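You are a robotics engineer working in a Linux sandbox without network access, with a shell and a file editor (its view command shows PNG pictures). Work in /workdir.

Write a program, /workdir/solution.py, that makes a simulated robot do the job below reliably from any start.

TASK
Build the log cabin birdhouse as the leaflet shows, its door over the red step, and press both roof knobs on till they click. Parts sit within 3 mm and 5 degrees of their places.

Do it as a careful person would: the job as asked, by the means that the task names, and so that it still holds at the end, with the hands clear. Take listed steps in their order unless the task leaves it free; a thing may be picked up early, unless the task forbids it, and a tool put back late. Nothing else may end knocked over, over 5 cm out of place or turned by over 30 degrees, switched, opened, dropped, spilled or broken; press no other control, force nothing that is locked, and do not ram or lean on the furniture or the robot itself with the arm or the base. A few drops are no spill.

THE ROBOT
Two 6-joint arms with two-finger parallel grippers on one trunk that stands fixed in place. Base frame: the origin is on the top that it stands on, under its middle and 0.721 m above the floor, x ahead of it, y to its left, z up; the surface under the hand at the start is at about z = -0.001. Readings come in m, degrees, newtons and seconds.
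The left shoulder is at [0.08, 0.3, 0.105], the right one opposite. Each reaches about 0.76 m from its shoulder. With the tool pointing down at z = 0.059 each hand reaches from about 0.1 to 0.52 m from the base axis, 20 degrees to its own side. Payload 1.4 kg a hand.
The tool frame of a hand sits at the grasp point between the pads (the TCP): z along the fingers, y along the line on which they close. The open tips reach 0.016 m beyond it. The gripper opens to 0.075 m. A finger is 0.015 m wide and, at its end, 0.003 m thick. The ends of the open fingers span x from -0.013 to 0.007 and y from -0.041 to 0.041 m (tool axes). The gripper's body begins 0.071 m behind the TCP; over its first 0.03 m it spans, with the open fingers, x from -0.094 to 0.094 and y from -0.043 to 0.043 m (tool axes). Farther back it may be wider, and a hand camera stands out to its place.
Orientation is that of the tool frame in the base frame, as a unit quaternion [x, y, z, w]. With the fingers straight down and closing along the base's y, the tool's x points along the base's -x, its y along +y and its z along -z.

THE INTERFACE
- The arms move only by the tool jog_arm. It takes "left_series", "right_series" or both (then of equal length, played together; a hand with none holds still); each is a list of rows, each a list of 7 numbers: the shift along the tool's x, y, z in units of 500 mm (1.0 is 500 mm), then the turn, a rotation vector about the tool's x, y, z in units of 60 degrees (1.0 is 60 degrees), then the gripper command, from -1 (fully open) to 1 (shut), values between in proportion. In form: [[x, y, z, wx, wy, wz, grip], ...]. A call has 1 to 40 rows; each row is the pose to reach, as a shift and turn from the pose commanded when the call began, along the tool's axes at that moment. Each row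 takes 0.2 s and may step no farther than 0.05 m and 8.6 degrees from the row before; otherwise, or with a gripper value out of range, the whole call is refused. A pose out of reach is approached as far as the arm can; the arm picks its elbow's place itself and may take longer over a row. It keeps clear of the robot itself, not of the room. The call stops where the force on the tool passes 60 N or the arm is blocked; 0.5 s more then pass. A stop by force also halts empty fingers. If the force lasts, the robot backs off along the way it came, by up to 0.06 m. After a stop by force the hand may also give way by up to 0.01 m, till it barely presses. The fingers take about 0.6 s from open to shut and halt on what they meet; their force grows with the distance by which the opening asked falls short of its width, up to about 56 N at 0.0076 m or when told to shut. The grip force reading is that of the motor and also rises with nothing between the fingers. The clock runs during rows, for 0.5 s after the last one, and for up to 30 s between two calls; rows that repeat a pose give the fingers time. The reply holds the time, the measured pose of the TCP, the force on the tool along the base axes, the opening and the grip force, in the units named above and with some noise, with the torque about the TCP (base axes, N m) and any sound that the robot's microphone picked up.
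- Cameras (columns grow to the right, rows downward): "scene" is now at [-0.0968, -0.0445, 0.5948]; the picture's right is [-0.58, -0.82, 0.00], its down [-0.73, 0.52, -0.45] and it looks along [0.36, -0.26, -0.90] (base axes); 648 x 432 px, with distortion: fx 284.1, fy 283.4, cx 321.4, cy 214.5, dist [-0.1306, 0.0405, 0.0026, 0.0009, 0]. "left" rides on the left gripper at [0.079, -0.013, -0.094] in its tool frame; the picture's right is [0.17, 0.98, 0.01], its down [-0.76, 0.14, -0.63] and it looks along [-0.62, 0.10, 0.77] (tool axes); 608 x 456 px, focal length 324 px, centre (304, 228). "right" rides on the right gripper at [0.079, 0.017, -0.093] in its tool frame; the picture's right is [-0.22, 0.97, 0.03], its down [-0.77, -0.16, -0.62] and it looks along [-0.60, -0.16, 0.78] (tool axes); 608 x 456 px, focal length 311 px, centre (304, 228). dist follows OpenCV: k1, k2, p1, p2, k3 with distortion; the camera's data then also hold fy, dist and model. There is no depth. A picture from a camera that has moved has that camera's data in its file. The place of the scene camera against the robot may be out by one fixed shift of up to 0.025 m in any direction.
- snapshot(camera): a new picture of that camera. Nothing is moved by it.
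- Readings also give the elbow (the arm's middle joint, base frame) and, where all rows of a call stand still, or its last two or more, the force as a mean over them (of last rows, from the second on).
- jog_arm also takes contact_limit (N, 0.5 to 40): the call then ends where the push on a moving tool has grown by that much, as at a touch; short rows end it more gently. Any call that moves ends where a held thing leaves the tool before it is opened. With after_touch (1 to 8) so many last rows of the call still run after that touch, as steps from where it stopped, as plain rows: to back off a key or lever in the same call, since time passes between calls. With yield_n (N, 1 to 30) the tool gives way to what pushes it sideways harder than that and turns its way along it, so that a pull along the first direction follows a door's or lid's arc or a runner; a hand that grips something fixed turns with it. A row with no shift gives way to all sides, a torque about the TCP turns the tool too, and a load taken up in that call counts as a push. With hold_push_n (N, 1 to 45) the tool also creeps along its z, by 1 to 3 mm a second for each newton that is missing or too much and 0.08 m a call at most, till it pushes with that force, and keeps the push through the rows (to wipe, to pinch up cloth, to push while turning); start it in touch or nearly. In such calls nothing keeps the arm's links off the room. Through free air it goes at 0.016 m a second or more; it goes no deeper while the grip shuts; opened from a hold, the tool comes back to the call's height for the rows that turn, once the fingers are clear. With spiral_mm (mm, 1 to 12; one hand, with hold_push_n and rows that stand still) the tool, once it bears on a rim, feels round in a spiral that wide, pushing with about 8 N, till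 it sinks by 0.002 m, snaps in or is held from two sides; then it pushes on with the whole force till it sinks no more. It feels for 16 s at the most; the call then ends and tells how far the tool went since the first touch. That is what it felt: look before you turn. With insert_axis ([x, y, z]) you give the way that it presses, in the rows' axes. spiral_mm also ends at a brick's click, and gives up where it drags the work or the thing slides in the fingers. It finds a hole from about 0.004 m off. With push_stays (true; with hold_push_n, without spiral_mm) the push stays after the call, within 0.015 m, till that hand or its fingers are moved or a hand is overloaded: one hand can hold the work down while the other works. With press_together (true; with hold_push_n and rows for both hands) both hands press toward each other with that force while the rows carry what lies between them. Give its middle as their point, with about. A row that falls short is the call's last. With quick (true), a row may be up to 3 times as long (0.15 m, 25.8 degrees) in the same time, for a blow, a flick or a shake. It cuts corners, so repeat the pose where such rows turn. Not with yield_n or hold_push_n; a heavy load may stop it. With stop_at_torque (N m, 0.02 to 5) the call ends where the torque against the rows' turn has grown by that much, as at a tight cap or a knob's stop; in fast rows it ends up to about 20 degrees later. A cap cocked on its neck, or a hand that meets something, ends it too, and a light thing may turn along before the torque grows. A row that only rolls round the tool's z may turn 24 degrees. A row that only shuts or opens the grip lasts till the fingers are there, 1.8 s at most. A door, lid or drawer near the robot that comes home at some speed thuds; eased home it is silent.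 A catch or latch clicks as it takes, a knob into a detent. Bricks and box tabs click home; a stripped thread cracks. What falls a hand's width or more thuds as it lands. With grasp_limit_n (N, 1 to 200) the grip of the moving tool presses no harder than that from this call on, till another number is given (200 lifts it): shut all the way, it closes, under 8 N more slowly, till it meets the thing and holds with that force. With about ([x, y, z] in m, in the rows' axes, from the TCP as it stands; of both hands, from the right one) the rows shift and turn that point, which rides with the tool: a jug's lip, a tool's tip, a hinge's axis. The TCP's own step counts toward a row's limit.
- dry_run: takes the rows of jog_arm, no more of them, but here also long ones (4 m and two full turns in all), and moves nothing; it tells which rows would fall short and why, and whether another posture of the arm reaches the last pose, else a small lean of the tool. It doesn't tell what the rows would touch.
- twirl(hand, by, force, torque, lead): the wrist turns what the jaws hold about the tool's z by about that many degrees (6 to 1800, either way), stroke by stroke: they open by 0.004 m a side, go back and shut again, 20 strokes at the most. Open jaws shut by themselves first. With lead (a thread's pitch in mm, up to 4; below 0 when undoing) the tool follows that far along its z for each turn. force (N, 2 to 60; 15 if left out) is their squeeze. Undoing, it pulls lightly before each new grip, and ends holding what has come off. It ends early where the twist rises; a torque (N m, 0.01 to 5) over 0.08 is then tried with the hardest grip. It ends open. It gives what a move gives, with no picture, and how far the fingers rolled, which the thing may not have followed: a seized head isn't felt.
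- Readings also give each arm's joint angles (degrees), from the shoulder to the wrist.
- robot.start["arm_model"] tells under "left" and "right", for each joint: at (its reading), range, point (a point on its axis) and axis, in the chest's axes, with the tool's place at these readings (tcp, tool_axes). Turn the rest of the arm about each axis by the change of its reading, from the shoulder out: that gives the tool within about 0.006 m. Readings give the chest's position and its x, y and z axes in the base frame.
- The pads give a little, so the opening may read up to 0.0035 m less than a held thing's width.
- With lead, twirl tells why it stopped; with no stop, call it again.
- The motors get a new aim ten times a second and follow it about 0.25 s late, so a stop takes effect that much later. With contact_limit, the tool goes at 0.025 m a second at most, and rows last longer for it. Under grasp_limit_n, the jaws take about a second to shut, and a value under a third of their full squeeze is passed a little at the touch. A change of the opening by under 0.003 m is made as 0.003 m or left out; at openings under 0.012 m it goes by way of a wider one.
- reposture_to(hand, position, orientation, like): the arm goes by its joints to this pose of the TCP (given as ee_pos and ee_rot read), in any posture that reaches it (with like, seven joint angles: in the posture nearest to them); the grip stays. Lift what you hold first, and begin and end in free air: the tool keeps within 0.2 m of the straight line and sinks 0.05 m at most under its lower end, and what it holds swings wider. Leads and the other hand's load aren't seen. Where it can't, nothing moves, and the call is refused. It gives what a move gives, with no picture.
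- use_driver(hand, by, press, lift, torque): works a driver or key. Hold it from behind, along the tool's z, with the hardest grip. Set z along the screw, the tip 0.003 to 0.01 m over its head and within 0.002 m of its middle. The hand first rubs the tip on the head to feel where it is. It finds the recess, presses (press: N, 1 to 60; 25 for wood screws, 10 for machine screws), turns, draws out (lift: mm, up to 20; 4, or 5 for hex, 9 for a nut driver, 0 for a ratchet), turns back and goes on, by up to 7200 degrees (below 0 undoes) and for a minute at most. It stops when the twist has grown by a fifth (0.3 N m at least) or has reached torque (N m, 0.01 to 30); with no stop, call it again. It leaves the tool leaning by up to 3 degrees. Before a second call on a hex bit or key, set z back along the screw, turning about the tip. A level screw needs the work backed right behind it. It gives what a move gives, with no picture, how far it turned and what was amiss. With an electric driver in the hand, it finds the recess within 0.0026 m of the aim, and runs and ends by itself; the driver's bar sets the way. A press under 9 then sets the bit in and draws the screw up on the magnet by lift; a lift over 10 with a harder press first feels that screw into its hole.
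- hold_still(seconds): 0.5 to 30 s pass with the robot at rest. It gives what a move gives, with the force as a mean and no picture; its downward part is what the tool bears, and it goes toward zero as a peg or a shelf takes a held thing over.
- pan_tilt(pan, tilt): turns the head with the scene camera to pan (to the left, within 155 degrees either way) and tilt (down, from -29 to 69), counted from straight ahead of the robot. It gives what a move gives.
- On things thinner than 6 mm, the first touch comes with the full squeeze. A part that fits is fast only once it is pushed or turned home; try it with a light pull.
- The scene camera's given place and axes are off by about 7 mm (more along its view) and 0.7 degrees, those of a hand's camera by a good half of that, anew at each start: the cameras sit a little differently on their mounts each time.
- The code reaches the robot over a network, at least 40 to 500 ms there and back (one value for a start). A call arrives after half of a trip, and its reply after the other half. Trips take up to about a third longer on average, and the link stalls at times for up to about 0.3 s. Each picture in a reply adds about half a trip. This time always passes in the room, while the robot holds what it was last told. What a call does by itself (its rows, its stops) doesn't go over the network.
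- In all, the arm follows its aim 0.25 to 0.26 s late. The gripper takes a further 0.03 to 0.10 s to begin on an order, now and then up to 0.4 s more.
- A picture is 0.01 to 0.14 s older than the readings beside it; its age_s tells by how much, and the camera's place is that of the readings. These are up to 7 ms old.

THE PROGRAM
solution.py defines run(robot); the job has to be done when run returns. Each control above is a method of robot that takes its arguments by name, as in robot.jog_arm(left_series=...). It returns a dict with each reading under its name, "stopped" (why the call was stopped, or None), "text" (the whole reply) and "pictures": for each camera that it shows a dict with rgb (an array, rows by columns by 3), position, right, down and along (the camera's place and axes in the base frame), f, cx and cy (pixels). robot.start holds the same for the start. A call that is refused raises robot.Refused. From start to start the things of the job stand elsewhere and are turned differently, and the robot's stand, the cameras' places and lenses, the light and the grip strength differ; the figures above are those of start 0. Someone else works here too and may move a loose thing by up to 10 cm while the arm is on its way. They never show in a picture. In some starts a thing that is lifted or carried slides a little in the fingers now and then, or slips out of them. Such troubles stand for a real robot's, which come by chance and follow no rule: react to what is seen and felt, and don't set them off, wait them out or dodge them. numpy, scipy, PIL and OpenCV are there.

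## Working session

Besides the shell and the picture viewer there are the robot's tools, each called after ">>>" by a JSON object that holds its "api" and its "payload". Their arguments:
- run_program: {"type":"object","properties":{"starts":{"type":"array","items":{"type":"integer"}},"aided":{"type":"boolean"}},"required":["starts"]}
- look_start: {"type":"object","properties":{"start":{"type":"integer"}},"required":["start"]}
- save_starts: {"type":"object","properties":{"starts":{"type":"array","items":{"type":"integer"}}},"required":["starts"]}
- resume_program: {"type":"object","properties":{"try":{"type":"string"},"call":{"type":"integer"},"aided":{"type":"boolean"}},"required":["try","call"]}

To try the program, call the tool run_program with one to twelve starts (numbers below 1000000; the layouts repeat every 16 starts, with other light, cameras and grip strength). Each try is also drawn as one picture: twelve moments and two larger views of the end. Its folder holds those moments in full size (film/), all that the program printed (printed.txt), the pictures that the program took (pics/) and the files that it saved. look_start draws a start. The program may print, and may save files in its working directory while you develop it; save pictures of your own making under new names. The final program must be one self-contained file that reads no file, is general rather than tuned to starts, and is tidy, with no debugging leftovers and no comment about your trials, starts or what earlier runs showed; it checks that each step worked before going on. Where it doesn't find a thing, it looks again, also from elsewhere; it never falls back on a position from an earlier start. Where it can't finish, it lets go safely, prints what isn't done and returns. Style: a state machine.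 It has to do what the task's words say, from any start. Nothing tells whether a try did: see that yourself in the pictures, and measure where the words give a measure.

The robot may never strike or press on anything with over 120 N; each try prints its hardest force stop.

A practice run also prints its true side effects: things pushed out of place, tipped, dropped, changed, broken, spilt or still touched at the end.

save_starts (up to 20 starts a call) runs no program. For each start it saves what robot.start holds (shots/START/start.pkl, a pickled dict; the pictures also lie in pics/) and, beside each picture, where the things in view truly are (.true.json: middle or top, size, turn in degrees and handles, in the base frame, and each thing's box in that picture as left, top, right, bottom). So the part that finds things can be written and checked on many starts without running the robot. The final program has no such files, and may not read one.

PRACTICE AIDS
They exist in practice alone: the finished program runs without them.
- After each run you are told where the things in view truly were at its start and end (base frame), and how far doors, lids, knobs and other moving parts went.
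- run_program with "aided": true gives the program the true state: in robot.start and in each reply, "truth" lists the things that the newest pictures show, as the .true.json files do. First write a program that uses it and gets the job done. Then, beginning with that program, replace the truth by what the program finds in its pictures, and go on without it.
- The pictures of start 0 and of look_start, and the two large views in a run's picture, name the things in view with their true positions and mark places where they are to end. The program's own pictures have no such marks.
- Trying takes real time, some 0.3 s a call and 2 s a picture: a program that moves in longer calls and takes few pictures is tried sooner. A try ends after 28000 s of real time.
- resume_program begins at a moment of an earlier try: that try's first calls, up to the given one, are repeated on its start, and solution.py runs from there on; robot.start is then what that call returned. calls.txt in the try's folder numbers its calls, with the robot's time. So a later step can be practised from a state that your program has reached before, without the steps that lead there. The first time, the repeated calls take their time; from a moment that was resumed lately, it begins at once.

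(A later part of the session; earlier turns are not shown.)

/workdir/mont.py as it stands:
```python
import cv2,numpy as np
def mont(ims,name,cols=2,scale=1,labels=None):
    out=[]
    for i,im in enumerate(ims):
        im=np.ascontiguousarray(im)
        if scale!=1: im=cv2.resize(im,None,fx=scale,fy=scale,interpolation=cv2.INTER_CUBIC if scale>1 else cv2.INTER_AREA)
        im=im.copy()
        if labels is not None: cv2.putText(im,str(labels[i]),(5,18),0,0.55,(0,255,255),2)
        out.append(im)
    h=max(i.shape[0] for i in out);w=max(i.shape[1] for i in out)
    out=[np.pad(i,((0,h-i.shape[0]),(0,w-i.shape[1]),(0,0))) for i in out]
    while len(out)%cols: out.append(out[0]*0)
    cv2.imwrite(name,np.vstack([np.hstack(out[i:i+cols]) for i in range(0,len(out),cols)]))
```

```bash
cd /workdir && cat m/d_map.py m/d_plan.py m/g_bench.py
```

```text
# -------------------------------------------------------------------------------------- map

class Belief:
    """A Kalman filter over the errors of all poses, kept in one block for each key."""

    def __init__(self):
        self.mean, self.covariance, self.blocks = np.zeros(0), np.zeros((0, 0)), {}

    def __getitem__(self, key):
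        return self.mean[self.blocks[key]]

    def reset(self, key, sigmas):
        if key not in self.blocks:
            self.blocks[key] = slice(len(self.mean), len(self.mean) + len(sigmas))
            self.mean, self.covariance = (np.pad(a, (0, len(sigmas))) for a in (self.mean, self.covariance))
        self.fade(key, sigmas, 0)

    def fade(self, key, sigmas, keep):
        """Keeps only that share of what is known about a block."""
        block = self.blocks[key]
        self.mean[block] *= keep
        self.covariance[block] *= keep
        self.covariance[:, block] *= keep
        self.loosen(key, sigmas * np.sqrt(1 - keep ** 2))

    def loosen(self, key, sigmas):
        block = self.blocks[key]
        self.covariance[block, block] += np.diag(sigmas ** 2)

    def linearise(self, body, viewer):
        """The body's pose in the viewer's frame, the errors it depends on, and its Jacobian."""
        def relative():
            return inverse(viewer.pose()) @ body.pose()

        keys = set(body.keys()) ^ set(viewer.keys())
        index = np.sort(np.r_[tuple(self.blocks[key] for key in keys)])
        pose, columns = relative(), []
        for i in index:
            self.mean[i] += 1e-6
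            change = inverse(pose) @ relative()
            self.mean[i] -= 1e-6
            columns.append([*change[:3, 3], change[2, 1], change[0, 2], change[1, 0]])
        return pose, index, np.array(columns).T / 1e-6

    def predict(self, body, viewer):
        pose, index, jacobian = self.linearise(body, viewer)
        return pose, jacobian @ self.covariance[np.ix_(index, index)] @ jacobian.T

    def fuse(self, body, viewer, fit, noise):
        start = self.mean.copy()
        for _ in range(2):
            pose, index, jacobian = self.linearise(body, viewer)
            residual = to_twist(inverse(fit.pose) @ pose) + jacobian @ (start - self.mean)[index]
            cross = self.covariance[:, index] @ jacobian.T
            gain = cross @ np.linalg.inv(np.eye(6) + fit.information @ (jacobian @ cross[index] + noise))
            self.mean = start + gain @ (fit.gradient - fit.information @ residual)
        self.covariance -= gain @ fit.information @ cross.T
        self.covariance = (self.covariance + self.covariance.T) / 2


class World:
    """The root of all frames."""

    def pose(self):
        return np.eye(4)

    def keys(self):
        return []


WORLD = World()


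class Body:
    """A frame that is fixed to a parent, up to an error that the belief estimates."""

    def __init__(self, belief, parent, nominal, sigmas):
        self.belief = belief
        self.attach(parent, nominal, sigmas)

    def attach(self, parent, nominal, sigmas):
        self.parent, self.nominal = parent, nominal
        self.belief.reset(self, sigmas)

    def loosen(self, sigmas):
        self.belief.loosen(self, sigmas)

    def local(self):
        return self.nominal @ from_twist(self.belief[self])

    def pose(self):
        return self.parent.pose() @ self.local()

    def keys(self):
        return [self] + self.parent.keys()

    def position(self):
        return self.pose()[:3, 3]


class Thing(Body):
    """A body that can be seen."""

    def __init__(self, belief, kind, pose, sigmas):
        super().__init__(belief, WORLD, pose, sigmas)
        self.kind, self.door_marks, self.failures = kind, [], []

    def cloud(self, spacing):
        return transform(self.pose(), self.kind.shape.cloud(spacing))


class View:
    """One picture from a camera, through which things are measured."""

    SLACK = np.diag(spread(0.7, 0.4) ** 2)

    def __init__(self, data, camera, things, hand=None):
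        self.picture, self.camera, self.things, self.hand = Picture(data), camera, things, hand
        self.belief = camera.belief

    def relative(self, thing):
        return inverse(self.camera.pose()) @ thing.pose()

    def distance(self, thing):
        return norm(self.relative(thing)[:3, 3])

    def screens(self, skip):
        """Shapes and poses of what may stand between the camera and the things to be skipped."""
        back, middle = inverse(self.camera.pose()), skip[0].position()
        screens = [(thing.kind.shape, back @ thing.pose()) for thing in self.things
                   if thing not in skip and norm(thing.position() - middle) < 0.3]
        return screens + ([(self.hand, inverse(self.camera.local()))] if self.hand else [])

    def share(self, thing):
        """How much of a thing's outline should be in sight."""
        return Outline(self.picture, thing.kind.shape, self.relative(thing), self.screens([thing])).share

    def measure(self, thing, shape=None, screens=None, floor=spread(0.12, 0.12), stretch=0.003):
        """Fits a thing and updates the belief; None if the picture doesn't show it there."""
        pose, covariance = self.belief.predict(thing, self.camera)
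        screens = self.screens([thing]) if screens is None else screens
        fit = locate(self.picture, shape or thing.kind.shape, pose, 1.5 * covariance + self.SLACK, screens)
        trace_fit(self, thing, shape or thing.kind.shape, pose, covariance, fit, screens)  #dev
        if fit.score < 0.6 or fit.match < 0.33:
            return None
        self.accept(thing, fit, floor, stretch)
        return fit

    def accept(self, thing, fit, floor=spread(0.12, 0.12), stretch=0.003):
        """Takes a fit in, allowing for an error (floor) and for one along the line of sight (stretch)."""
        pose, covariance = self.belief.predict(thing, self.camera)
        change = to_twist(inverse(pose) @ fit.pose)
        ray = np.r_[inverse(fit.pose)[:3, 3] * stretch, 0, 0, 0]
        noise = np.diag(floor ** 2) + np.outer(ray, ray)
        scatter = np.linalg.inv(fit.information + np.linalg.inv(self.SLACK))
        if change @ np.linalg.solve(covariance + noise + scatter, change) > 25:
            dbg('   surprise', name_of(thing), change * U)  #dev
            thing.loosen(np.abs(change) * [1, 1, thing.parent is not WORLD, 1, 1, 1])
        self.belief.fuse(thing, self.camera, fit, noise)


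POLE = np.linspace([0, 0, 0], [-0.16, 0, 0.56], 15)


def pole_distance(points):
    """How near the points come to the axis of the pole that carries the head."""
    return norm(np.cross(points, POLE[-1])).min() / norm(POLE[-1])


class Relief:
    """The heights of everything on the table, for planning moves."""

    CELL = 0.002
    CORNER = np.array([-0.6, -1.05])
    CELLS = np.array([700, 1000])

    def __init__(self, clouds, ground):
        points = np.vstack(clouds)
        self.heights = np.full(self.CELLS, ground, np.float32)
        np.maximum.at(self.heights, self.cells(points), points[:, 2])
        self.widened = {}

    def cells(self, points):
        cell = np.clip(((points[..., :2] - self.CORNER) / self.CELL).astype(int), 0, self.CELLS - 1)
        return cell[..., 0], cell[..., 1]

    def gap(self, points, margin):
        """The least height of the points over what lies within the margin of them."""
        if margin not in self.widened:
            size = 2 * round(margin / self.CELL) + 1
            self.widened[margin] = cv2.dilate(self.heights, cv2.getStructuringElement(cv2.MORPH_ELLIPSE, (size, size)))
        return (points[..., 2] - self.widened[margin][self.cells(points)]).min(initial=1)


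# --------------------------------------------------------------------------- the parts' list

class Kind:
    """A sort of thing; lengths are given in mm.

    paint, painted: its sort of colour and points that show it; period: turn after which it looks
    the same; rest: height of its origin when it lies on a flat top; width: where it is gripped;
    tips: level of the fingertips on it; offsets: where along it; standoff: height from which the
    hand looks at it; travel: way down from first touch to its seat; seats: points that locate it.
    """

    def __init__(self, name, count, shape, paint, painted, period=180, rest=0,
                 width=0, tips=0, offsets=(0,), standoff=45, travel=5, seats=((0, 0, 0),)):
        self.name, self.count, self.shape, self.paint, self.period = name, count, shape, paint, period
        self.painted, self.offsets, self.seats = (np.array(values) * MM for values in (painted, offsets, seats))
        self.rest, self.width, self.tips, self.standoff, self.travel = np.array([rest, width, tips, standoff, travel]) * MM
        self.plain = paint in ("wood", "ruddy") or not period
        self.height = self.rest + shape.points[:, 2].max()


def log_kind(name, half, notch):
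    return Kind(name, 6, log_shape(half, notch), "wood", [(x, 0, 6) for x in np.linspace(6 - half, half - 6, 10)],
                rest=9.7, width=19.7, tips=-6.5, offsets=notch * np.array([0, 0.2, 0.4, 0.6, -0.25, -0.5]),
                seats=[(-notch, 0, 0), (notch, 0, 0)])


FLOOR = Kind("floor", 1, floor_shape(), "red", [(x, -103, 11) for x in (-28, -10, 10, 28)], 360)
LONG_LOG, SHORT_LOG = LOGS = log_kind("long log", 84.8, 58), log_kind("short log", 71.8, 45)
GABLE = Kind("gable", 2, gable_shape(), "ruddy", [(x, 0, 67 - 0.65 * abs(x)) for x in (-75, -55, -35, -18, 18, 35, 55, 75)],
             width=20, tips=40, offsets=(12, 22), standoff=75, seats=[(-58, 0, 0), (58, 0, 0)])
ROOF = Kind("roof", 1, roof_shape(), "blue", [(x, y, -9 - 0.64 * abs(y)) for x in (-58, 58) for y in (-80, -45, 45, 80)],
            rest=79, width=18.2, tips=-12.5, offsets=(28, 14), travel=33, seats=[(-45, 0, 11), (45, 0, 11)])
KNOB = Kind("knob", 2, knob_shape(), "white", [(0, 0, 11), (0, 0, 15), (3, 0, 14), (-3, 0, 14), (0, 3, 14), (0, -3, 14)], 0,
            width=18.2, tips=3.5, travel=11, seats=[(0, 0, 11)])
LEAFLET = Kind("leaflet", 1, leaflet_shape(), "white",
               [(-5, y, 10) for y in range(-195, 200, 65)] + [(-x, y, 1.65 * x) for x in (45, 90) for y in (-203, 203)], 360)
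PARTS = (FLOOR, ROOF, GABLE, *LOGS, KNOB)
PEG, DOOR = peg_shape(), door_shape()


class Slot:
    """A place in the house: its pose in the floor's frame and the slots that carry it."""

    def __init__(self, name, kind, x, y, z, yaw, supports, door=False):
        self.name, self.kind, self.supports, self.door = name, kind, supports, door
        self.nominal = shift(x * MM, y * MM, z * MM) @ turn(Z, yaw)
        self.part = None


def leaflet_steps():
    """The slots in the leaflet's order; the step lies toward -y."""
    slots, below = [], [None, None]
    for course in range(3):
        z = 25.5 + 20 * course
        longs = [Slot(f"long log {2 * course + i + 1}", LONG_LOG, 0, y, z, 0, below) for i, y in enumerate((-45, 45))]
        below = [Slot(f"short log {2 * course + i + 1}", SHORT_LOG, x, 0, z + 10, 90, longs) for i, x in enumerate((-58, 58))]
        slots += longs + below
    gables = [Slot("door gable", GABLE, 0, -45, 75.5, 0, below, door=True), Slot("plain gable", GABLE, 0, 45, 75.5, 0, below)]
    roof = Slot("roof", ROOF, 0, 0, 160.5, 90, gables)
    knobs = [Slot(f"knob {i + 1}", KNOB, 0, y, 160.5, 0, [gables[i]]) for i, y in enumerate((-45, 45))]
    return slots + gables + [roof] + knobs


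# -------------------------------------------------------------------------------- the bench

BALL = np.vstack([placed(circle(1, 8), axis, 0) for axis in (X, Y, Z)])
UNSEEN_HEIGHT = 0.104


def joined(bodies):
    """One shape of several bodies, in the frame of the first."""
    whole, back = Shape(), inverse(bodies[0].pose())
    for body in bodies:
        whole.include(body.kind.shape, back @ body.pose())
    return whole


class Bench:
    """The robot and all that is known about the things on the table."""

    def __init__(self, robot):
        self.robot, self.belief = robot, Belief()
        self.base = Body(self.belief, WORLD, shift(z=0.005), spread([0, 0, 4], [0.15, 0.15, 0]))
        self.right, self.left = self.arms = [Arm(robot, side, self.base) for side in ("right", "left")]
        head = Body(self.belief, self.base, np.eye(4), spread(11, 0))
        self.eye = Body(self.belief, head, np.eye(4), spread(6, 0.6))
        self.things, self.hints, self.ground = [], [], UNSEEN_HEIGHT

    # What is known

    @property
    def house(self):
        return next(iter(self.loose(FLOOR)), None)

    @property
    def mounted(self):
        return [thing for thing in self.things if isinstance(thing.parent, Thing)]

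    def loose(self, *kinds):
        return [thing for thing in self.things if thing.parent is WORLD and thing.kind in kinds]

    def missing(self, kinds):
        return [kind for kind in kinds if sum(thing.kind is kind for thing in self.things) < kind.count]

    def forget(self, thing):
        """Strikes a thing off, and notes where to start looking for it."""
        dbg('   forget', name_of(thing))  #dev
        self.things.remove(thing)
        self.hints.append((1.0, thing.kind, thing.pose()))

    def relief(self, without=None):
        clouds = [thing.cloud(0.003) for thing in self.things
                  if thing is not without and not isinstance(thing.parent, Arm)]
        clouds += [placed(circle(radius, 150), Z, 0.065) + shoulder
                   for shoulder in SHOULDER.values() for radius in np.arange(0.055, 0, -0.003)]
        return Relief(clouds, self.ground)

    # Taking pictures

    def mask_robot(self, view, looking=None):
        back = inverse(view.camera.pose()) @ self.base.pose()
        view.picture.cover(transform(back, (POLE[:, None] + 0.025 * BALL).reshape(-1, 3)))
        for arm in self.arms:
            frames = link_frames(arm.side, arm.q)
            joints = [SHOULDER[arm.side] * [1, 1, 0.3], *(link[:3, 3] for link in frames[:4]),
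                      transform(frames[4], np.array([-0.03, 0, -0.04]))]
            for a, b in list(zip(joints, joints[1:]))[:1 if arm is looking else None]:
                view.picture.cover(transform(back, (np.linspace(a, b, 5)[:, None] + 0.045 * BALL).reshape(-1, 3)))
        return view

    def look(self, arm):
        """A picture of an arm's camera."""
        return self.mask_robot(arm.look(self.things), arm)

    def overview(self, *pan_tilt):
        """A picture of the scene camera, after turning the head if angles are given."""
        if pan_tilt:
            self.robot.pan_tilt(pan=pan_tilt[0], tilt=pan_tilt[1])
            self.eye.loosen(spread(1, 0.3))
        data = self.robot.snapshot(camera="scene")["pictures"]["scene"]
        self.eye.nominal = camera_pose(data)
        return self.mask_robot(View(data, self.eye, self.things))

    # Reading pictures

    def measure_house(self, view):
        whole = [self.house] + self.mounted
        floor = spread(0.6, 0.3) if self.mounted else spread(0.12, 0.12)
        return view.measure(self.house, joined(whole), view.screens(whole), floor)

    def register(self, view, skip=None):
        """Measures the known things in a view, and forgets those that it clearly shows to be gone."""
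        kinds = PARTS if view.hand else (FLOOR, ROOF, GABLE, KNOB)
        near = [thing for thing in self.loose(*kinds) if thing is not skip and view.distance(thing) < (0.5 if view.hand else 1)]
        shares = {thing: view.share(thing) for thing in near}
        shown = sorted((thing for thing in near if shares[thing] > 0.3), key=lambda thing: kinds.index(thing.kind))
        if len(shown) > 1 and np.sqrt(np.trace(self.belief.predict(shown[0], view.camera)[1][:3, :3])) > 0.012:
            whole = shown + self.mounted * (self.house in shown)
            view.measure(shown[0], joined(whole), view.screens(whole), spread(3, 1))
        for thing in shown:
            fit = self.measure_house(view) if thing is self.house else view.measure(thing)
            if fit and thing.kind is GABLE:
                self.mark_door(view, thing, fit)
            elif not fit and shares[thing] > 0.75 and view.distance(thing) < 0.36 and thing is not self.house:
                self.forget(thing)

    def mark_door(self, view, gable, fit):
        """Notes how clearly a door's rim shows on a gable, if one of its faces is in sight."""
        eye = inverse(fit.pose)[:3, 3] - [0, 0, 0.03]
        rim = Outline(view.picture, DOOR, fit.pose, [(GABLE.shape, fit.pose)] + view.screens([gable]))
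        if len(rim) > 20 and (abs(eye[1]) - 0.01) / norm(eye) ** 2 > 1:
            offsets, strengths = view.picture.edges_across(rim.pixels, rim.normals, 3)
            gable.door_marks.append((strengths ** 2 / (strengths ** 2 + 0.04 ** 2) * np.exp(-offsets ** 2 / 3)).max(1).mean())
            dbg('   door mark', name_of(gable), round(gable.door_marks[-1], 2))  #dev

    def sightings(self, view, kind):
        """Fits of a kind to what is not yet known in a view."""
        picture, back, blind = view.picture, inverse(view.camera.pose()), view.picture.blind
        for hull in view.hand.hulls if view.hand else ():
            picture.cover(transform(inverse(view.camera.local()), hull.points))
        for thing in self.things:
            for hull in thing.kind.shape.hulls if thing.cloud(0.01)[:, 2].max() > kind.height - 0.005 else ():
                picture.cover(transform(back @ thing.pose(), hull.points))
        poses = propose(view, kind, 0.004, view.camera.position(), 0.4 if view.hand else 0.9, kind.count + 2)
        fits = [locate(picture, kind.shape, back @ pose, np.diag(spread([5, 4, 3], [1, 1, 2.5]) ** 2)) for pose in poses]
        picture.blind = blind
        dbg('     sightings', kind.name, [(round(f.merit * 100), *((view.camera.pose() @ f.pose)[:2, 3] * 1000).astype(int).tolist()) for f in fits if f.merit > .3])  #dev
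        return [(fit, kind) for fit in fits if fit.merit > 0.35
                and (kind is not KNOB or Template(picture, kind, fit.pose).contrasts(np.zeros((1, 3)))[0] > 0.7)]

    def discover(self, view, sure=0.5):
        """Adds the missing things that a view clearly shows, and notes hints of those that it may show."""
        for rivals in [[FLOOR], [ROOF], [GABLE], LOGS, [KNOB]] if view.hand else [[LEAFLET], [FLOOR], [ROOF], [GABLE], [KNOB]]:
            found = [sighting for kind in rivals if self.missing(rivals) for sighting in self.sightings(view, kind)]
            claimed = []
            for fit, kind in sorted(found, key=lambda sighting: -sighting[0].merit):
                pose = view.camera.pose() @ fit.pose
                if self.taken(kind, pose, claimed):
                    continue
                claimed.append(transform(pose, kind.shape.cloud(0.003)))
                if fit.merit < sure + (kind in LOGS) * max(0, norm(fit.pose[:3, 3]) - 0.3):
                    self.hints.append((fit.merit, kind, pose))
                elif self.missing([kind]):
                    thing = Thing(self.belief, kind, *self.lying(kind, pose))
                    self.things.append(thing)
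                    view.accept(thing, fit)
                    dbg('   FOUND', name_of(thing), round(fit.merit, 2), 'z %.1f' % (thing.position()[2] * 1000 - kind.rest * 1000))  #dev

    @staticmethod
    def lying(kind, pose):
        """A first pose and its errors for a thing that lies on the table or on a tray."""
        ground, level, tilt = {FLOOR: (0, 0.1, 0.05), LEAFLET: (0, 4, 2), ROOF: (0.005, 4, 2),
                               KNOB: (0.003, 3, 0.5)}.get(kind, (0.006, 2, 0.7))
        return shift(*pose[:2, 3], ground + kind.rest) @ turn(Z, heading(pose)), spread([40, 40, level], [tilt, tilt, 8])

    def taken(self, kind, pose, claimed=()):
        """Whether a thing at that pose would lie within something else or behind the leaflet."""
        points = transform(pose, kind.shape.cloud(0.005))
        relief = Relief([np.zeros((1, 3)), *claimed, *(thing.cloud(0.003) for thing in self.things if thing.parent is WORLD)], 0)
        return (np.mean(relief.heights[relief.cells(points)] > np.maximum(points[:, 2], 0.008)) > 0.15
                or any((inverse(leaflet.pose()) @ pose)[0, 3] < -0.03 for leaflet in self.loose(LEAFLET)))

    def next_hint(self, kinds):
        """The likeliest place where a missing thing of those kinds may be; None if none is left."""
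        self.hints.sort(key=lambda hint: hint[0])
        for hint in self.hints[::-1]:
            _, kind, pose = hint
            if kind in self.missing(kinds) and not self.taken(kind, pose):
                self.hints = [other for other in self.hints if norm((other[2] - pose)[:3, 3]) > 0.03]
                return pose[:3, 3]
        return None
```

```bash
cd /workdir && cat m/a_math.py m/f_find.py
```

```text
"""Builds the log cabin birdhouse.

The parts are found by fitting their edges to the pictures.  One Kalman filter holds the poses
of all parts together with the errors of the arms and cameras, so every look also calibrates
the robot.  A state machine (class Builder) fetches, seats and checks one part after another.

Poses are 4 x 4 matrices in metres; the world frame is the base frame with z = 0 on the table.
Angles are in degrees, except in twists (x, y, z and a rotation vector in radians).
"""
import itertools

import cv2
import numpy as np
from scipy.spatial import ConvexHull
from scipy.spatial.transform import Rotation

MM = 0.001
X, Y, Z = 0, 1, 2


# ------------------------------------------------------------------------------------ poses

def frame(rotation=np.eye(3), position=(0, 0, 0)):
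    pose = np.eye(4)
    pose[:3, :3], pose[:3, 3] = rotation, position
    return pose


def shift(x=0.0, y=0.0, z=0.0):
    return frame(position=(x, y, z))


def turn(axis, degrees):
    pose = np.eye(4)
    i, j, angle = (axis + 1) % 3, (axis + 2) % 3, np.radians(degrees)
    pose[i, i] = pose[j, j] = np.cos(angle)
    pose[j, i] = np.sin(angle)
    pose[i, j] = -pose[j, i]
    return pose


def inverse(pose):
    return frame(pose[:3, :3].T, -pose[:3, 3] @ pose[:3, :3])


def transform(pose, points):
    return points @ pose[:3, :3].T + pose[:3, 3]


def from_twist(twist):
    return frame(cv2.Rodrigues(np.array(twist[3:], float))[0], twist[:3])


def to_twist(pose):
    return np.r_[pose[:3, 3], Rotation.from_matrix(pose[:3, :3]).as_rotvec()]


def spread(millimetres, degrees):
    """Six standard deviations of a twist; each argument is one number or three."""
    return np.r_[np.ones(3) * millimetres * MM, np.ones(3) * np.radians(degrees)]


def heading(pose):
    return np.degrees(np.arctan2(pose[1, 0], pose[0, 0]))


def lean(pose):
    """Angle between the z axis of a pose and that of its parent frame."""
    return np.degrees(np.arccos(np.clip(pose[2, 2], -1, 1)))


def norm(vectors):
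    return np.linalg.norm(vectors, axis=-1)


# ------------------------------------------------------------------------------- kinematics

JOINT_LOW = np.array([-148, -88, 2, -88, 2, -118.0])
JOINT_HIGH = np.array([173, 118, 175, 88, 178, 118.0])
SHOULDER = {"left": np.array([0.06, 0.3, 0.105]), "right": np.array([0.06, -0.3, 0.105])}
MIRROR = {"left": -1, "right": 1}
WRIST_TO_TCP = np.array([0.044, 0, 0.1663])
TOOL_DOWN = turn(Y, 180)


def link_frames(side, q):
    """Frames at the shoulder, the elbow, the two wrist joints and the TCP."""
    m = MIRROR[side]
    shoulder = shift(*SHOULDER[side]) @ turn(Z, m * q[0]) @ shift(0.02) @ turn(Y, q[1])
    elbow = shoulder @ shift(z=0.264) @ turn(Y, q[2])
    wrist = elbow @ shift(-0.06, 0, 0.245) @ turn(Y, q[3])
    hand = wrist @ shift(z=0.074) @ turn(X, m * (q[4] - 90)) @ turn(Z, m * q[5])
    return shoulder, elbow, wrist, hand, hand @ shift(*WRIST_TO_TCP)


def forward(side, q):
    return link_frames(side, q)[-1]


def solve_joints(side, pose):
    """Elbow-up joint angles for a tool pose, or None if it is too far away."""
    m = MIRROR[side]
    hand = transform(pose, -WRIST_TO_TCP) - SHOULDER[side]
    azimuth = np.degrees(np.arctan2(hand[1], hand[0]))
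    r = (turn(Z, -azimuth) @ pose)[:3, :3]
    pitch = np.arctan2(r[0, 2], r[2, 2]) % (2 * np.pi)
    sideways, roll = np.degrees([np.arcsin(np.clip(-r[1, 2], -1, 1)), np.arctan2(r[1, 0], r[1, 1])])
    out = np.hypot(hand[0], hand[1]) - 0.02 - 0.074 * np.sin(pitch)
    up = hand[2] - 0.074 * np.cos(pitch)
    upper, fore = 0.264, np.hypot(0.245, 0.06)
    cosine = (out ** 2 + up ** 2 - upper ** 2 - fore ** 2) / (2 * upper * fore)
    if abs(cosine) > 1:
        return None
    bend = np.arccos(cosine)
    shoulder = np.arctan2(out, up) - np.arctan2(fore * np.sin(bend), upper + fore * cosine)
    elbow = bend + np.arctan2(0.06, 0.245)
    return np.array([m * azimuth, *np.degrees([shoulder, elbow, pitch - shoulder - elbow]),
                     90 + m * sideways, m * roll])


def gravity_torques(side, q):
    """Rough torques (N m) of the arm's own weight about its three pitch joints."""
    shoulder, elbow, wrist, hand, tool = (f[:3, 3] for f in link_frames(side, q))
    outward = turn(Z, MIRROR[side] * q[0])[:3, 0]
    masses = [(1.5, (shoulder + elbow) / 2), (1.0, (elbow + wrist) / 2), (1.2, (wrist + hand + tool) / 3)]
    return np.array([sum(9.81 * mass * (centre - pivot) @ outward for mass, centre in masses[i:])
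                     for i, pivot in enumerate((shoulder, elbow, wrist))])


# ------------------------------------------------------------------------ finding loose things

TILE = 0.16


class Template:
    """What a thing looks like at a pose (camera frame); it scores copies of itself moved a little."""

    def __init__(self, picture, kind, pose):
        self.picture, self.kind = picture, kind
        outline = Outline(picture, kind.shape, pose, whole=True)
        points, normals = transform(pose, outline.points), outline.normals
        few = np.linspace(0, len(outline) - 1, 48).astype(int)
        self.edges, self.normals = points[few].astype(np.float32), normals[few]
        self.inside = transform(pose, kind.painted).astype(np.float32)
        if kind.plain:
            depth, back = pose[2, 3], inverse(pose)
            aside = np.c_[normals, np.zeros(len(normals))] * max(0.0035, 2.2 * depth / picture.focal)
            around = np.vstack([points + aside, points - aside])
            free = ~kind.shape.hides(transform(back, 2 * around), back[:3, 3])
            x, y = np.vstack([outline.points] * 2)[free, :2].T
            sectors = np.round(np.arctan2(y / np.abs(y).max(), x / np.abs(x).max()) / np.pi * 3.999).astype(int) % 8
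            groups = [around[free][sectors == sector] for sector in np.unique(sectors)]
            self.around = np.array([group[np.linspace(0, len(group) - 1, 5).astype(int)] for group in groups], np.float32)

    def edge_scores(self, moves, slack):
        return self.picture.edge_score(self.picture.project(self.edges + moves[:, None]), self.normals, slack).mean(1)

    def contrasts(self, moves):
        """From 0 to 1: how well the thing is of one colour that differs from all sides of it."""
        picture = self.picture
        inside, around = (picture.project(points + moves[:, None]) for points in (self.inside, self.around.reshape(-1, 3)))
        shown = picture.contains(inside) + 1e-6
        shown /= shown.sum(1, keepdims=True)
        tones = sample(picture.tones, inside)
        colour = (tones * shown[..., None]).sum(1, keepdims=True)
        uneven = (norm(tones - colour) ** 2 * shown).sum(1, keepdims=True)
        apart = norm(sample(picture.tones, around) - colour) ** 2
        sides = np.where(picture.contains(around), apart / (apart + 0.08 ** 2 + 4 * uneven), 0.4)
        sides = sides.reshape(len(moves), -1, 5).mean(2)
        return (sides.mean(1) + sides.min(1)) / 2


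def propose(view, kind, ground, centre, reach, most):
    """World poses, best first, at which a thing that lies flat near the centre would match the picture."""
    picture, back = view.picture, inverse(view.camera.pose())
    radius = norm(kind.shape.points[:, :2]).max()
    step = np.clip(radius / 17, 0.002, 0.008)
    steps = np.arange(-TILE / 2, TILE / 2, step)
    offsets = np.array([(x, y, 0) for x in steps for y in steps], np.float32)
    moves = offsets @ back[:3, :3].T.astype(np.float32)
    yaws = np.arange(0, kind.period, np.degrees(0.9 * step / radius)) if kind.period else [0]
    tiles = np.arange(-np.ceil(reach / TILE), np.ceil(reach / TILE) + 1) * TILE
    found = []
    for x, y in itertools.product(centre[0] + tiles, centre[1] + tiles):
        middle = shift(x, y, ground + kind.rest)
        places = middle[:3, 3] + offsets
        shown = np.flatnonzero(picture.contains(picture.project(transform(back, places))) & in_reach(places, kind)
                               & (norm(places[:, :2] - centre[:2]) < reach))
        slack = max(1, round(0.55 * step * picture.focal / norm((back @ middle)[:3, 3])))
        for yaw in yaws if len(shown) else ():
            pose = back @ middle @ turn(Z, yaw)
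            spots = transform(pose, kind.painted).astype(np.float32)
            paint = picture.painted(picture.project(spots + moves[shown, None]), kind.paint).mean(1)
            likely, paint = shown[paint > 0.6], paint[paint > 0.6]
            if len(likely) == 0:
                continue
            origin = moves[likely[norm(moves[likely] - moves[likely].mean(0)).argmin()]]
            template = Template(picture, kind, shift(*origin) @ pose)
            scores = template.edge_scores(moves[likely] - origin, slack) + 0.2 * (paint - 1)
            best = np.argsort(-scores)[:120]
            likely, scores = likely[best], scores[best]
            if kind.plain:
                scores = (scores + template.contrasts(moves[likely] - origin)) / 2
            found += [(scores[i], *places[likely[i]], yaw) for i in np.argsort(-scores)[:12] if scores[i] > 0.4]
    proposals = []
    for _, *position, yaw in sorted(found, reverse=True)[:1500]:
        pose = shift(*position) @ turn(Z, yaw)
        if len(proposals) < most and not any(alike(pose, other, kind) for other in proposals):
            proposals.append(pose)
    return proposals


def in_reach(places, kind):
    """Which places are worth searching: those that the arms can get at or run into."""
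    right, left = (norm(places[..., :2] - SHOULDER[side][:2]) for side in ("right", "left"))
    return right < 0.33 if kind is LEAFLET else (right < 0.66) | (left < 0.5)


def alike(a, b, kind):
    """Whether two poses of a thing are so near that only one can be true."""
    along, across = np.abs((inverse(a) @ b)[:2, 3])
    turned = (heading(a) - heading(b) + kind.period / 2) % kind.period - kind.period / 2 if kind.period else 0
    return across < 0.012 and along < max(0.012, 0.4 * kind.shape.points[:, 0].max()) and abs(turned) < 12
```

```bash
cd /workdir && ls runs/015_start45 runs/015_start40; cat runs/015_start45/printed.txt | head -50; grep -n "^==\|^!!\|plan \|forget" runs/015_start45/dbg.txt | awk 'NR>75 && NR<190' | cut -c1-130
```

```text
runs/015_start40:
calls.txt
ck.pkl
dbg.txt
film
film.png
pics
printed.txt
solution.py
trace.pkl
truth.pkl

runs/015_start45:
calls.txt
ck.pkl
dbg.txt
film
film.png
pics
printed.txt
solution.py
trace.pkl
truth.pkl
seat: the long log doesn't go in
seat: the long log doesn't go in
seat: the short log doesn't go in
search: a short log can't be found
grasp: the arm fell short
search: a short log can't be found
grasp: a pose is out of reach
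carry: the short log can't be set down as it is held
carry: the short log can't be set down as it is held
search: the arm fell short
recover: it found no way there; nothing moved
recover: the arm fell short
finish: the arm fell short
Not done: short log 6, door gable, plain gable, roof, knob 1, knob 2, pressing the knobs home
final 11 worst 3.1 {}
placed 11 pictures 1183 real 11476 cpu 3769 sim 10324.0
580:== choose short log 4 t=636 call 382
581:   plan right short log@487,-43 1.98 0 [ 4.1  0.  10.1] 14 False
582:== approach short log 4 t=636 call 382
585:== grasp short log 4 t=643 call 386
592:== carry short log 4 t=656 call 394
597:== seat short log 4 t=661 call 397
617:== release short log 4 t=676 call 408
625:== choose long log 5 t=685 call 414
626:   plan right long log@249,-742 0.94 0 [25.2  0.   9.3] 0 False
627:== approach long log 5 t=685 call 414
630:== grasp long log 5 t=693 call 418
636:== carry long log 5 t=704 call 425
641:== seat long log 5 t=710 call 428
660:== release long log 5 t=724 call 438
668:== choose long log 6 t=732 call 444
669:   plan right long log@244,-779 2.39 0 [15.7  0.  10.1] 14 False
670:== approach long log 6 t=732 call 444
672:== grasp long log 6 t=740 call 448
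677:== carry long log 6 t=750 call 454
682:== seat long log 6 t=756 call 457
701:== release long log 6 t=771 call 467
709:== choose short log 5 t=780 call 473
710:   plan right short log@489,20 2.98 180 [-1.4  0.  10.1] 21 False
711:== approach short log 5 t=780 call 473
714:== grasp short log 5 t=789 call 477
721:== carry short log 5 t=802 call 485
726:== seat short log 5 t=807 call 488
741:== release short log 5 t=817 call 494
749:== choose short log 6 t=826 call 500
750:== search short log 6 t=826 call 500
756:== choose short log 6 t=833 call 504
757:   plan right short log@520,64 5.49 0 [ 6.   3.1 12.5] 31 [ 308.  -556.8   15.7]
758:== approach short log 6 t=833 call 504
760:   forget short log@520,64
785:== choose short log 6 t=878 call 522
786:== search short log 6 t=878 call 522
908:== choose short log 6 t=1115 call 619
909:   plan right short log@469,28 3.12 0 [ 5.1  0.  10.1] 21 False
910:== approach short log 6 t=1115 call 619
912:   forget short log@469,28
916:== choose short log 6 t=1143 call 630
917:== search short log 6 t=1143 call 630
1043:== choose short log 6 t=1385 call 726
1044:   plan right short log@468,28 3.1 0 [ 5.1  0.  10.1] 21 False
1045:== approach short log 6 t=1385 call 726
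1047:   forget short log@468,28
1051:== choose short log 6 t=1413 call 737
1052:== search short log 6 t=1413 call 737
1171:== choose short log 6 t=1632 call 825
1172:   plan right short log@468,28 3.1 0 [ 5.1  0.  10.1] 21 False
1173:== approach short log 6 t=1632 call 825
1175:   forget short log@468,28
1179:== choose short log 6 t=1661 call 836
1180:== search short log 6 t=1661 call 836
1304:== choose short log 6 t=1907 call 937
1305:   plan right short log@468,27 3.11 0 [ 5.1  0.  10.1] 21 False
1306:== approach short log 6 t=1907 call 937
1308:   forget short log@468,27
1312:== choose short log 6 t=1936 call 948
1313:== search short log 6 t=1936 call 948
1437:== choose short log 6 t=2174 call 1045
1438:   plan right short log@468,27 3.09 0 [ 5.1  0.  10.1] 21 False
1439:== approach short log 6 t=2174 call 1045
1441:   forget short log@468,27
1445:== choose short log 6 t=2202 call 1056
1446:== search short log 6 t=2202 call 1056
1563:== choose short log 6 t=2414 call 1143
1564:   plan right short log@468,27 3.09 0 [ 5.1  0.  10.1] 21 False
1565:== approach short log 6 t=2414 call 1143
1567:   forget short log@468,27
1571:== choose short log 6 t=2442 call 1154
1572:== search short log 6 t=2442 call 1154
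1697:== choose short log 6 t=2677 call 1251
1698:   plan right short log@468,27 3.09 0 [ 5.1  0.  10.1] 21 False
1699:== approach short log 6 t=2677 call 1251
1701:   forget short log@468,27
1705:== choose short log 6 t=2706 call 1262
1706:== search short log 6 t=2706 call 1262
1825:== choose short log 6 t=2923 call 1352
1826:   plan right short log@468,27 3.11 0 [ 5.1  0.  10.1] 21 False
1827:== approach short log 6 t=2923 call 1352
1829:   forget short log@468,27
1833:== choose short log 6 t=2951 call 1363
1834:== search short log 6 t=2951 call 1363
1965:== choose short log 6 t=3201 call 1462
1966:   plan right short log@468,27 3.09 0 [ 5.1  0.  10.1] 21 False
1967:== approach short log 6 t=3201 call 1462
1969:   forget short log@468,27
1973:== choose short log 6 t=3230 call 1473
1974:== search short log 6 t=3230 call 1473
2095:== choose short log 6 t=3455 call 1564
2096:   plan right short log@468,27 3.07 0 [ 5.1  0.  10.1] 21 False
2097:== approach short log 6 t=3455 call 1564
2099:   forget short log@468,27
2103:== choose short log 6 t=3482 call 1575
2104:== search short log 6 t=3482 call 1575
2228:== choose short log 6 t=3706 call 1668
2229:   plan right short log@468,27 3.09 0 [ 5.1  0.  10.1] 21 False
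2230:== approach short log 6 t=3706 call 1668
2232:   forget short log@468,27
2236:== choose short log 6 t=3735 call 1679
2237:== search short log 6 t=3735 call 1679
2367:== choose short log 6 t=3983 call 1782
2368:   plan right short log@468,27 3.09 0 [ 5.1  0.  10.1] 21 False
2369:== approach short log 6 t=3983 call 1782
2371:   forget short log@468,27
2375:== choose short log 6 t=4011 call 1793
2376:== search short log 6 t=4011 call 1793
2499:== choose short log 6 t=4229 call 1884
2500:   plan right short log@468,27 3.09 0 [ 5.1  0.  10.1] 21 False
2501:== approach short log 6 t=4229 call 1884
2503:   forget short log@468,27
2507:== choose short log 6 t=4257 call 1895
2508:== search short log 6 t=4257 call 1895
```

```bash
cd /workdir && cat tv.py; grep -n "FOUND short\|plan right short\|forget" runs/015_start45/dbg.txt | head -20; sed -n 749,790p runs/015_start45/dbg.txt | cut -c1-170
```

```text
# tv.py run nos... [s=scale] [c=x0,y0,x1,y1] [raw] [g=gamma]: overlay of traced fits
import sys,pickle,cv2,numpy as np
from mont import *
P,T=pickle.load(open(f'runs/{sys.argv[1]}/trace.pkl','rb'));o=dict(a.split('=') for a in sys.argv[2:] if '=' in a);s=float(o.get('s',1));ims=[];nos=[int(a) for a in sys.argv[2:] if a.lstrip('-').isdigit()]
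for n in nos:
    im=cv2.resize(cv2.imdecode(P[n]['png'],1),None,fx=s,fy=s,interpolation=cv2.INTER_CUBIC);im=(255*(im/255.)**float(o.get('g',1))).astype(np.uint8)
    for k,t in enumerate([t for t in T if t['no']==n%len(P) and 'raw' not in sys.argv and o.get('only','') in t['name']]):
        for p,w in zip((t['px']+.5)*s-.5,t['w']): cv2.circle(im,(int(p[0]*16),int(p[1]*16)),12,(0,0,255) if w<.4 else [(0,255,0),(255,255,0),(255,0,255),(0,255,255)][k%4],-1,cv2.LINE_AA,4)
    if 'c' in o: x0,y0,x1,y1=(np.array(o['c'].split(','),float)*s).astype(int);im=im[y0:y1,x0:x1]
    ims.append(im)
mont(ims,'v/t.png',int(o.get('n',2)),1,nos)
60:   FOUND short log@456,-92 0.69 z 5.8
83:   FOUND short log@486,-44 0.64 z 6.0
84:   FOUND short log@490,19 0.59 z 6.2
85:   FOUND short log@466,-186 0.53 z 6.5
253:   forget long log@303,-553
261:   FOUND short log@314,-560 0.61 z 6.4
300:   plan right short log@314,-560 0.42 0 [2.  0.  9.3] 0 False
347:   plan right short log@467,-185 0.46 0 [2.  0.  9.3] 0 False
534:   plan right short log@456,-89 0.52 0 [2.  0.  9.3] 0 False
581:   plan right short log@487,-43 1.98 0 [ 4.1  0.  10.1] 14 False
710:   plan right short log@489,20 2.98 180 [-1.4  0.  10.1] 21 False
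755:   FOUND short log@520,64 0.57 z 7.4
757:   plan right short log@520,64 5.49 0 [ 6.   3.1 12.5] 31 [ 308.  -556.8   15.7]
760:   forget short log@520,64
907:   FOUND short log@469,28 0.62 z 5.6
909:   plan right short log@469,28 3.12 0 [ 5.1  0.  10.1] 21 False
912:   forget short log@469,28
1042:   FOUND short log@468,28 0.64 z 6.0
1044:   plan right short log@468,28 3.1 0 [ 5.1  0.  10.1] 21 False
1047:   forget short log@468,28
== choose short log 6 t=826 call 500
== search short log 6 t=826 call 500
   hint [490.3 -42.7  12.3]
     fit 97 knob@375,66 n=34 sc=0.48 m=0.36 [ 3.2 -1.5 -1.5 -0.2 -0.1  1.3] sd [1.2 1.1 1.2 0.5 0.6 6.6]
     sightings long log [(40, 534, 64)]
     sightings short log [(57, 521, 64), (35, 647, -130)]
   FOUND short log@520,64 0.57 z 7.4
== choose short log 6 t=833 call 504
   plan right short log@520,64 5.49 0 [ 6.   3.1 12.5] 31 [ 308.  -556.8   15.7]
== approach short log 6 t=833 call 504
     fit 98 short log@520,64 n=187 sc=0.40 m=0.12 [-0.5  0.5 -1.   0.  -0.4 -0.6] sd [1.3 1.5 1.4 0.7 0.5 0.5]
   forget short log@520,64
   hint [520.9  64.2  17.1]
     fit 99 gable@271,-76 n=481 sc=0.76 m=0.66 [  1.4 -12.5  -0.2  -0.3   0.3   1. ] sd [19.3 22.  22.3  3.1  2.8  2.9]
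     fit 99 gable@272,-76 n=247 sc=0.78 m=0.72 [ 0.2 -0.6  0.1  0.  -0.2 -0.2] sd [2.9 2.9 3.  0.7 0.7 0.9]
   door mark gable@272,-76 0.28
     fit 99 gable@347,-73 n=90 sc=0.71 m=0.60 [-0.2  0.2 -0.5  0.1  0.1  0. ] sd [1.  0.9 1.3 0.4 0.4 0.3]
   door mark gable@347,-73 0.79
     fit 99 knob@183,-40 n=75 sc=0.81 m=0.62 [-0.1  0.3  0.4 -0.2  0.   1. ] sd [0.7 1.  1.3 0.5 0.5 5.9]
     fit 99 knob@376,66 n=71 sc=0.75 m=0.58 [-0.4  0.2 -1.  -0.2 -0.1  0.1] sd [0.7 1.1 1.3 0.5 0.5 6.6]
     sightings long log [(58, 477, 27)]
     sightings short log [(55, 469, 29)]
     fit 100 gable@272,-76 n=143 sc=0.82 m=0.71 [ 1.7 -0.5  0.1 -0.2 -0.2 -0. ] sd [1.8 1.2 1.3 0.3 0.3 0.3]
   door mark gable@272,-77 0.26
     fit 100 gable@348,-74 n=204 sc=0.83 m=0.75 [-0.6  0.2 -1.   0.4  0.  -0.2] sd [0.6 0.7 1.  0.3 0.3 0.3]
   door mark gable@348,-74 0.83
     fit 100 knob@184,-41 n=57 sc=0.83 m=0.80 [ 0.   0.1 -0.1 -0.1  0.  -0.1] sd [0.5 0.6 0.7 0.5 0.5 5.3]
     fit 100 knob@377,65 n=70 sc=0.75 m=0.55 [-0.4  0.1 -0.9 -0.2 -0.1  1. ] sd [0.7 0.5 0.8 0.5 0.5 6.4]
     sightings long log []
     sightings short log [(48, 467, 29)]
     fit 101 gable@348,-74 n=97 sc=0.85 m=0.67 [ 0.3 -1.9  0.4  0.1  0.1  0. ] sd [1.8 2.  1.8 0.4 0.3 0.4]
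     fit 101 knob@377,64 n=72 sc=0.76 m=0.64 [-0.   0.4  0.3 -0.2  0.  -0.5] sd [0.8 0.8 1.  0.5 0.5 5.9]
     sightings long log [(56, 481, 25)]
     sightings short log [(61, 469, 29), (32, 522, 57)]
     sightings long log []
     sightings short log []
== choose short log 6 t=878 call 522
== search short log 6 t=878 call 522
   hint [469.5  29.2  14.6]
     sightings long log [(33, 553, -240)]
     sightings short log [(32, 558, -237), (34, 538, -233)]
   hint [ 467.5 -187.7   15.6]
```

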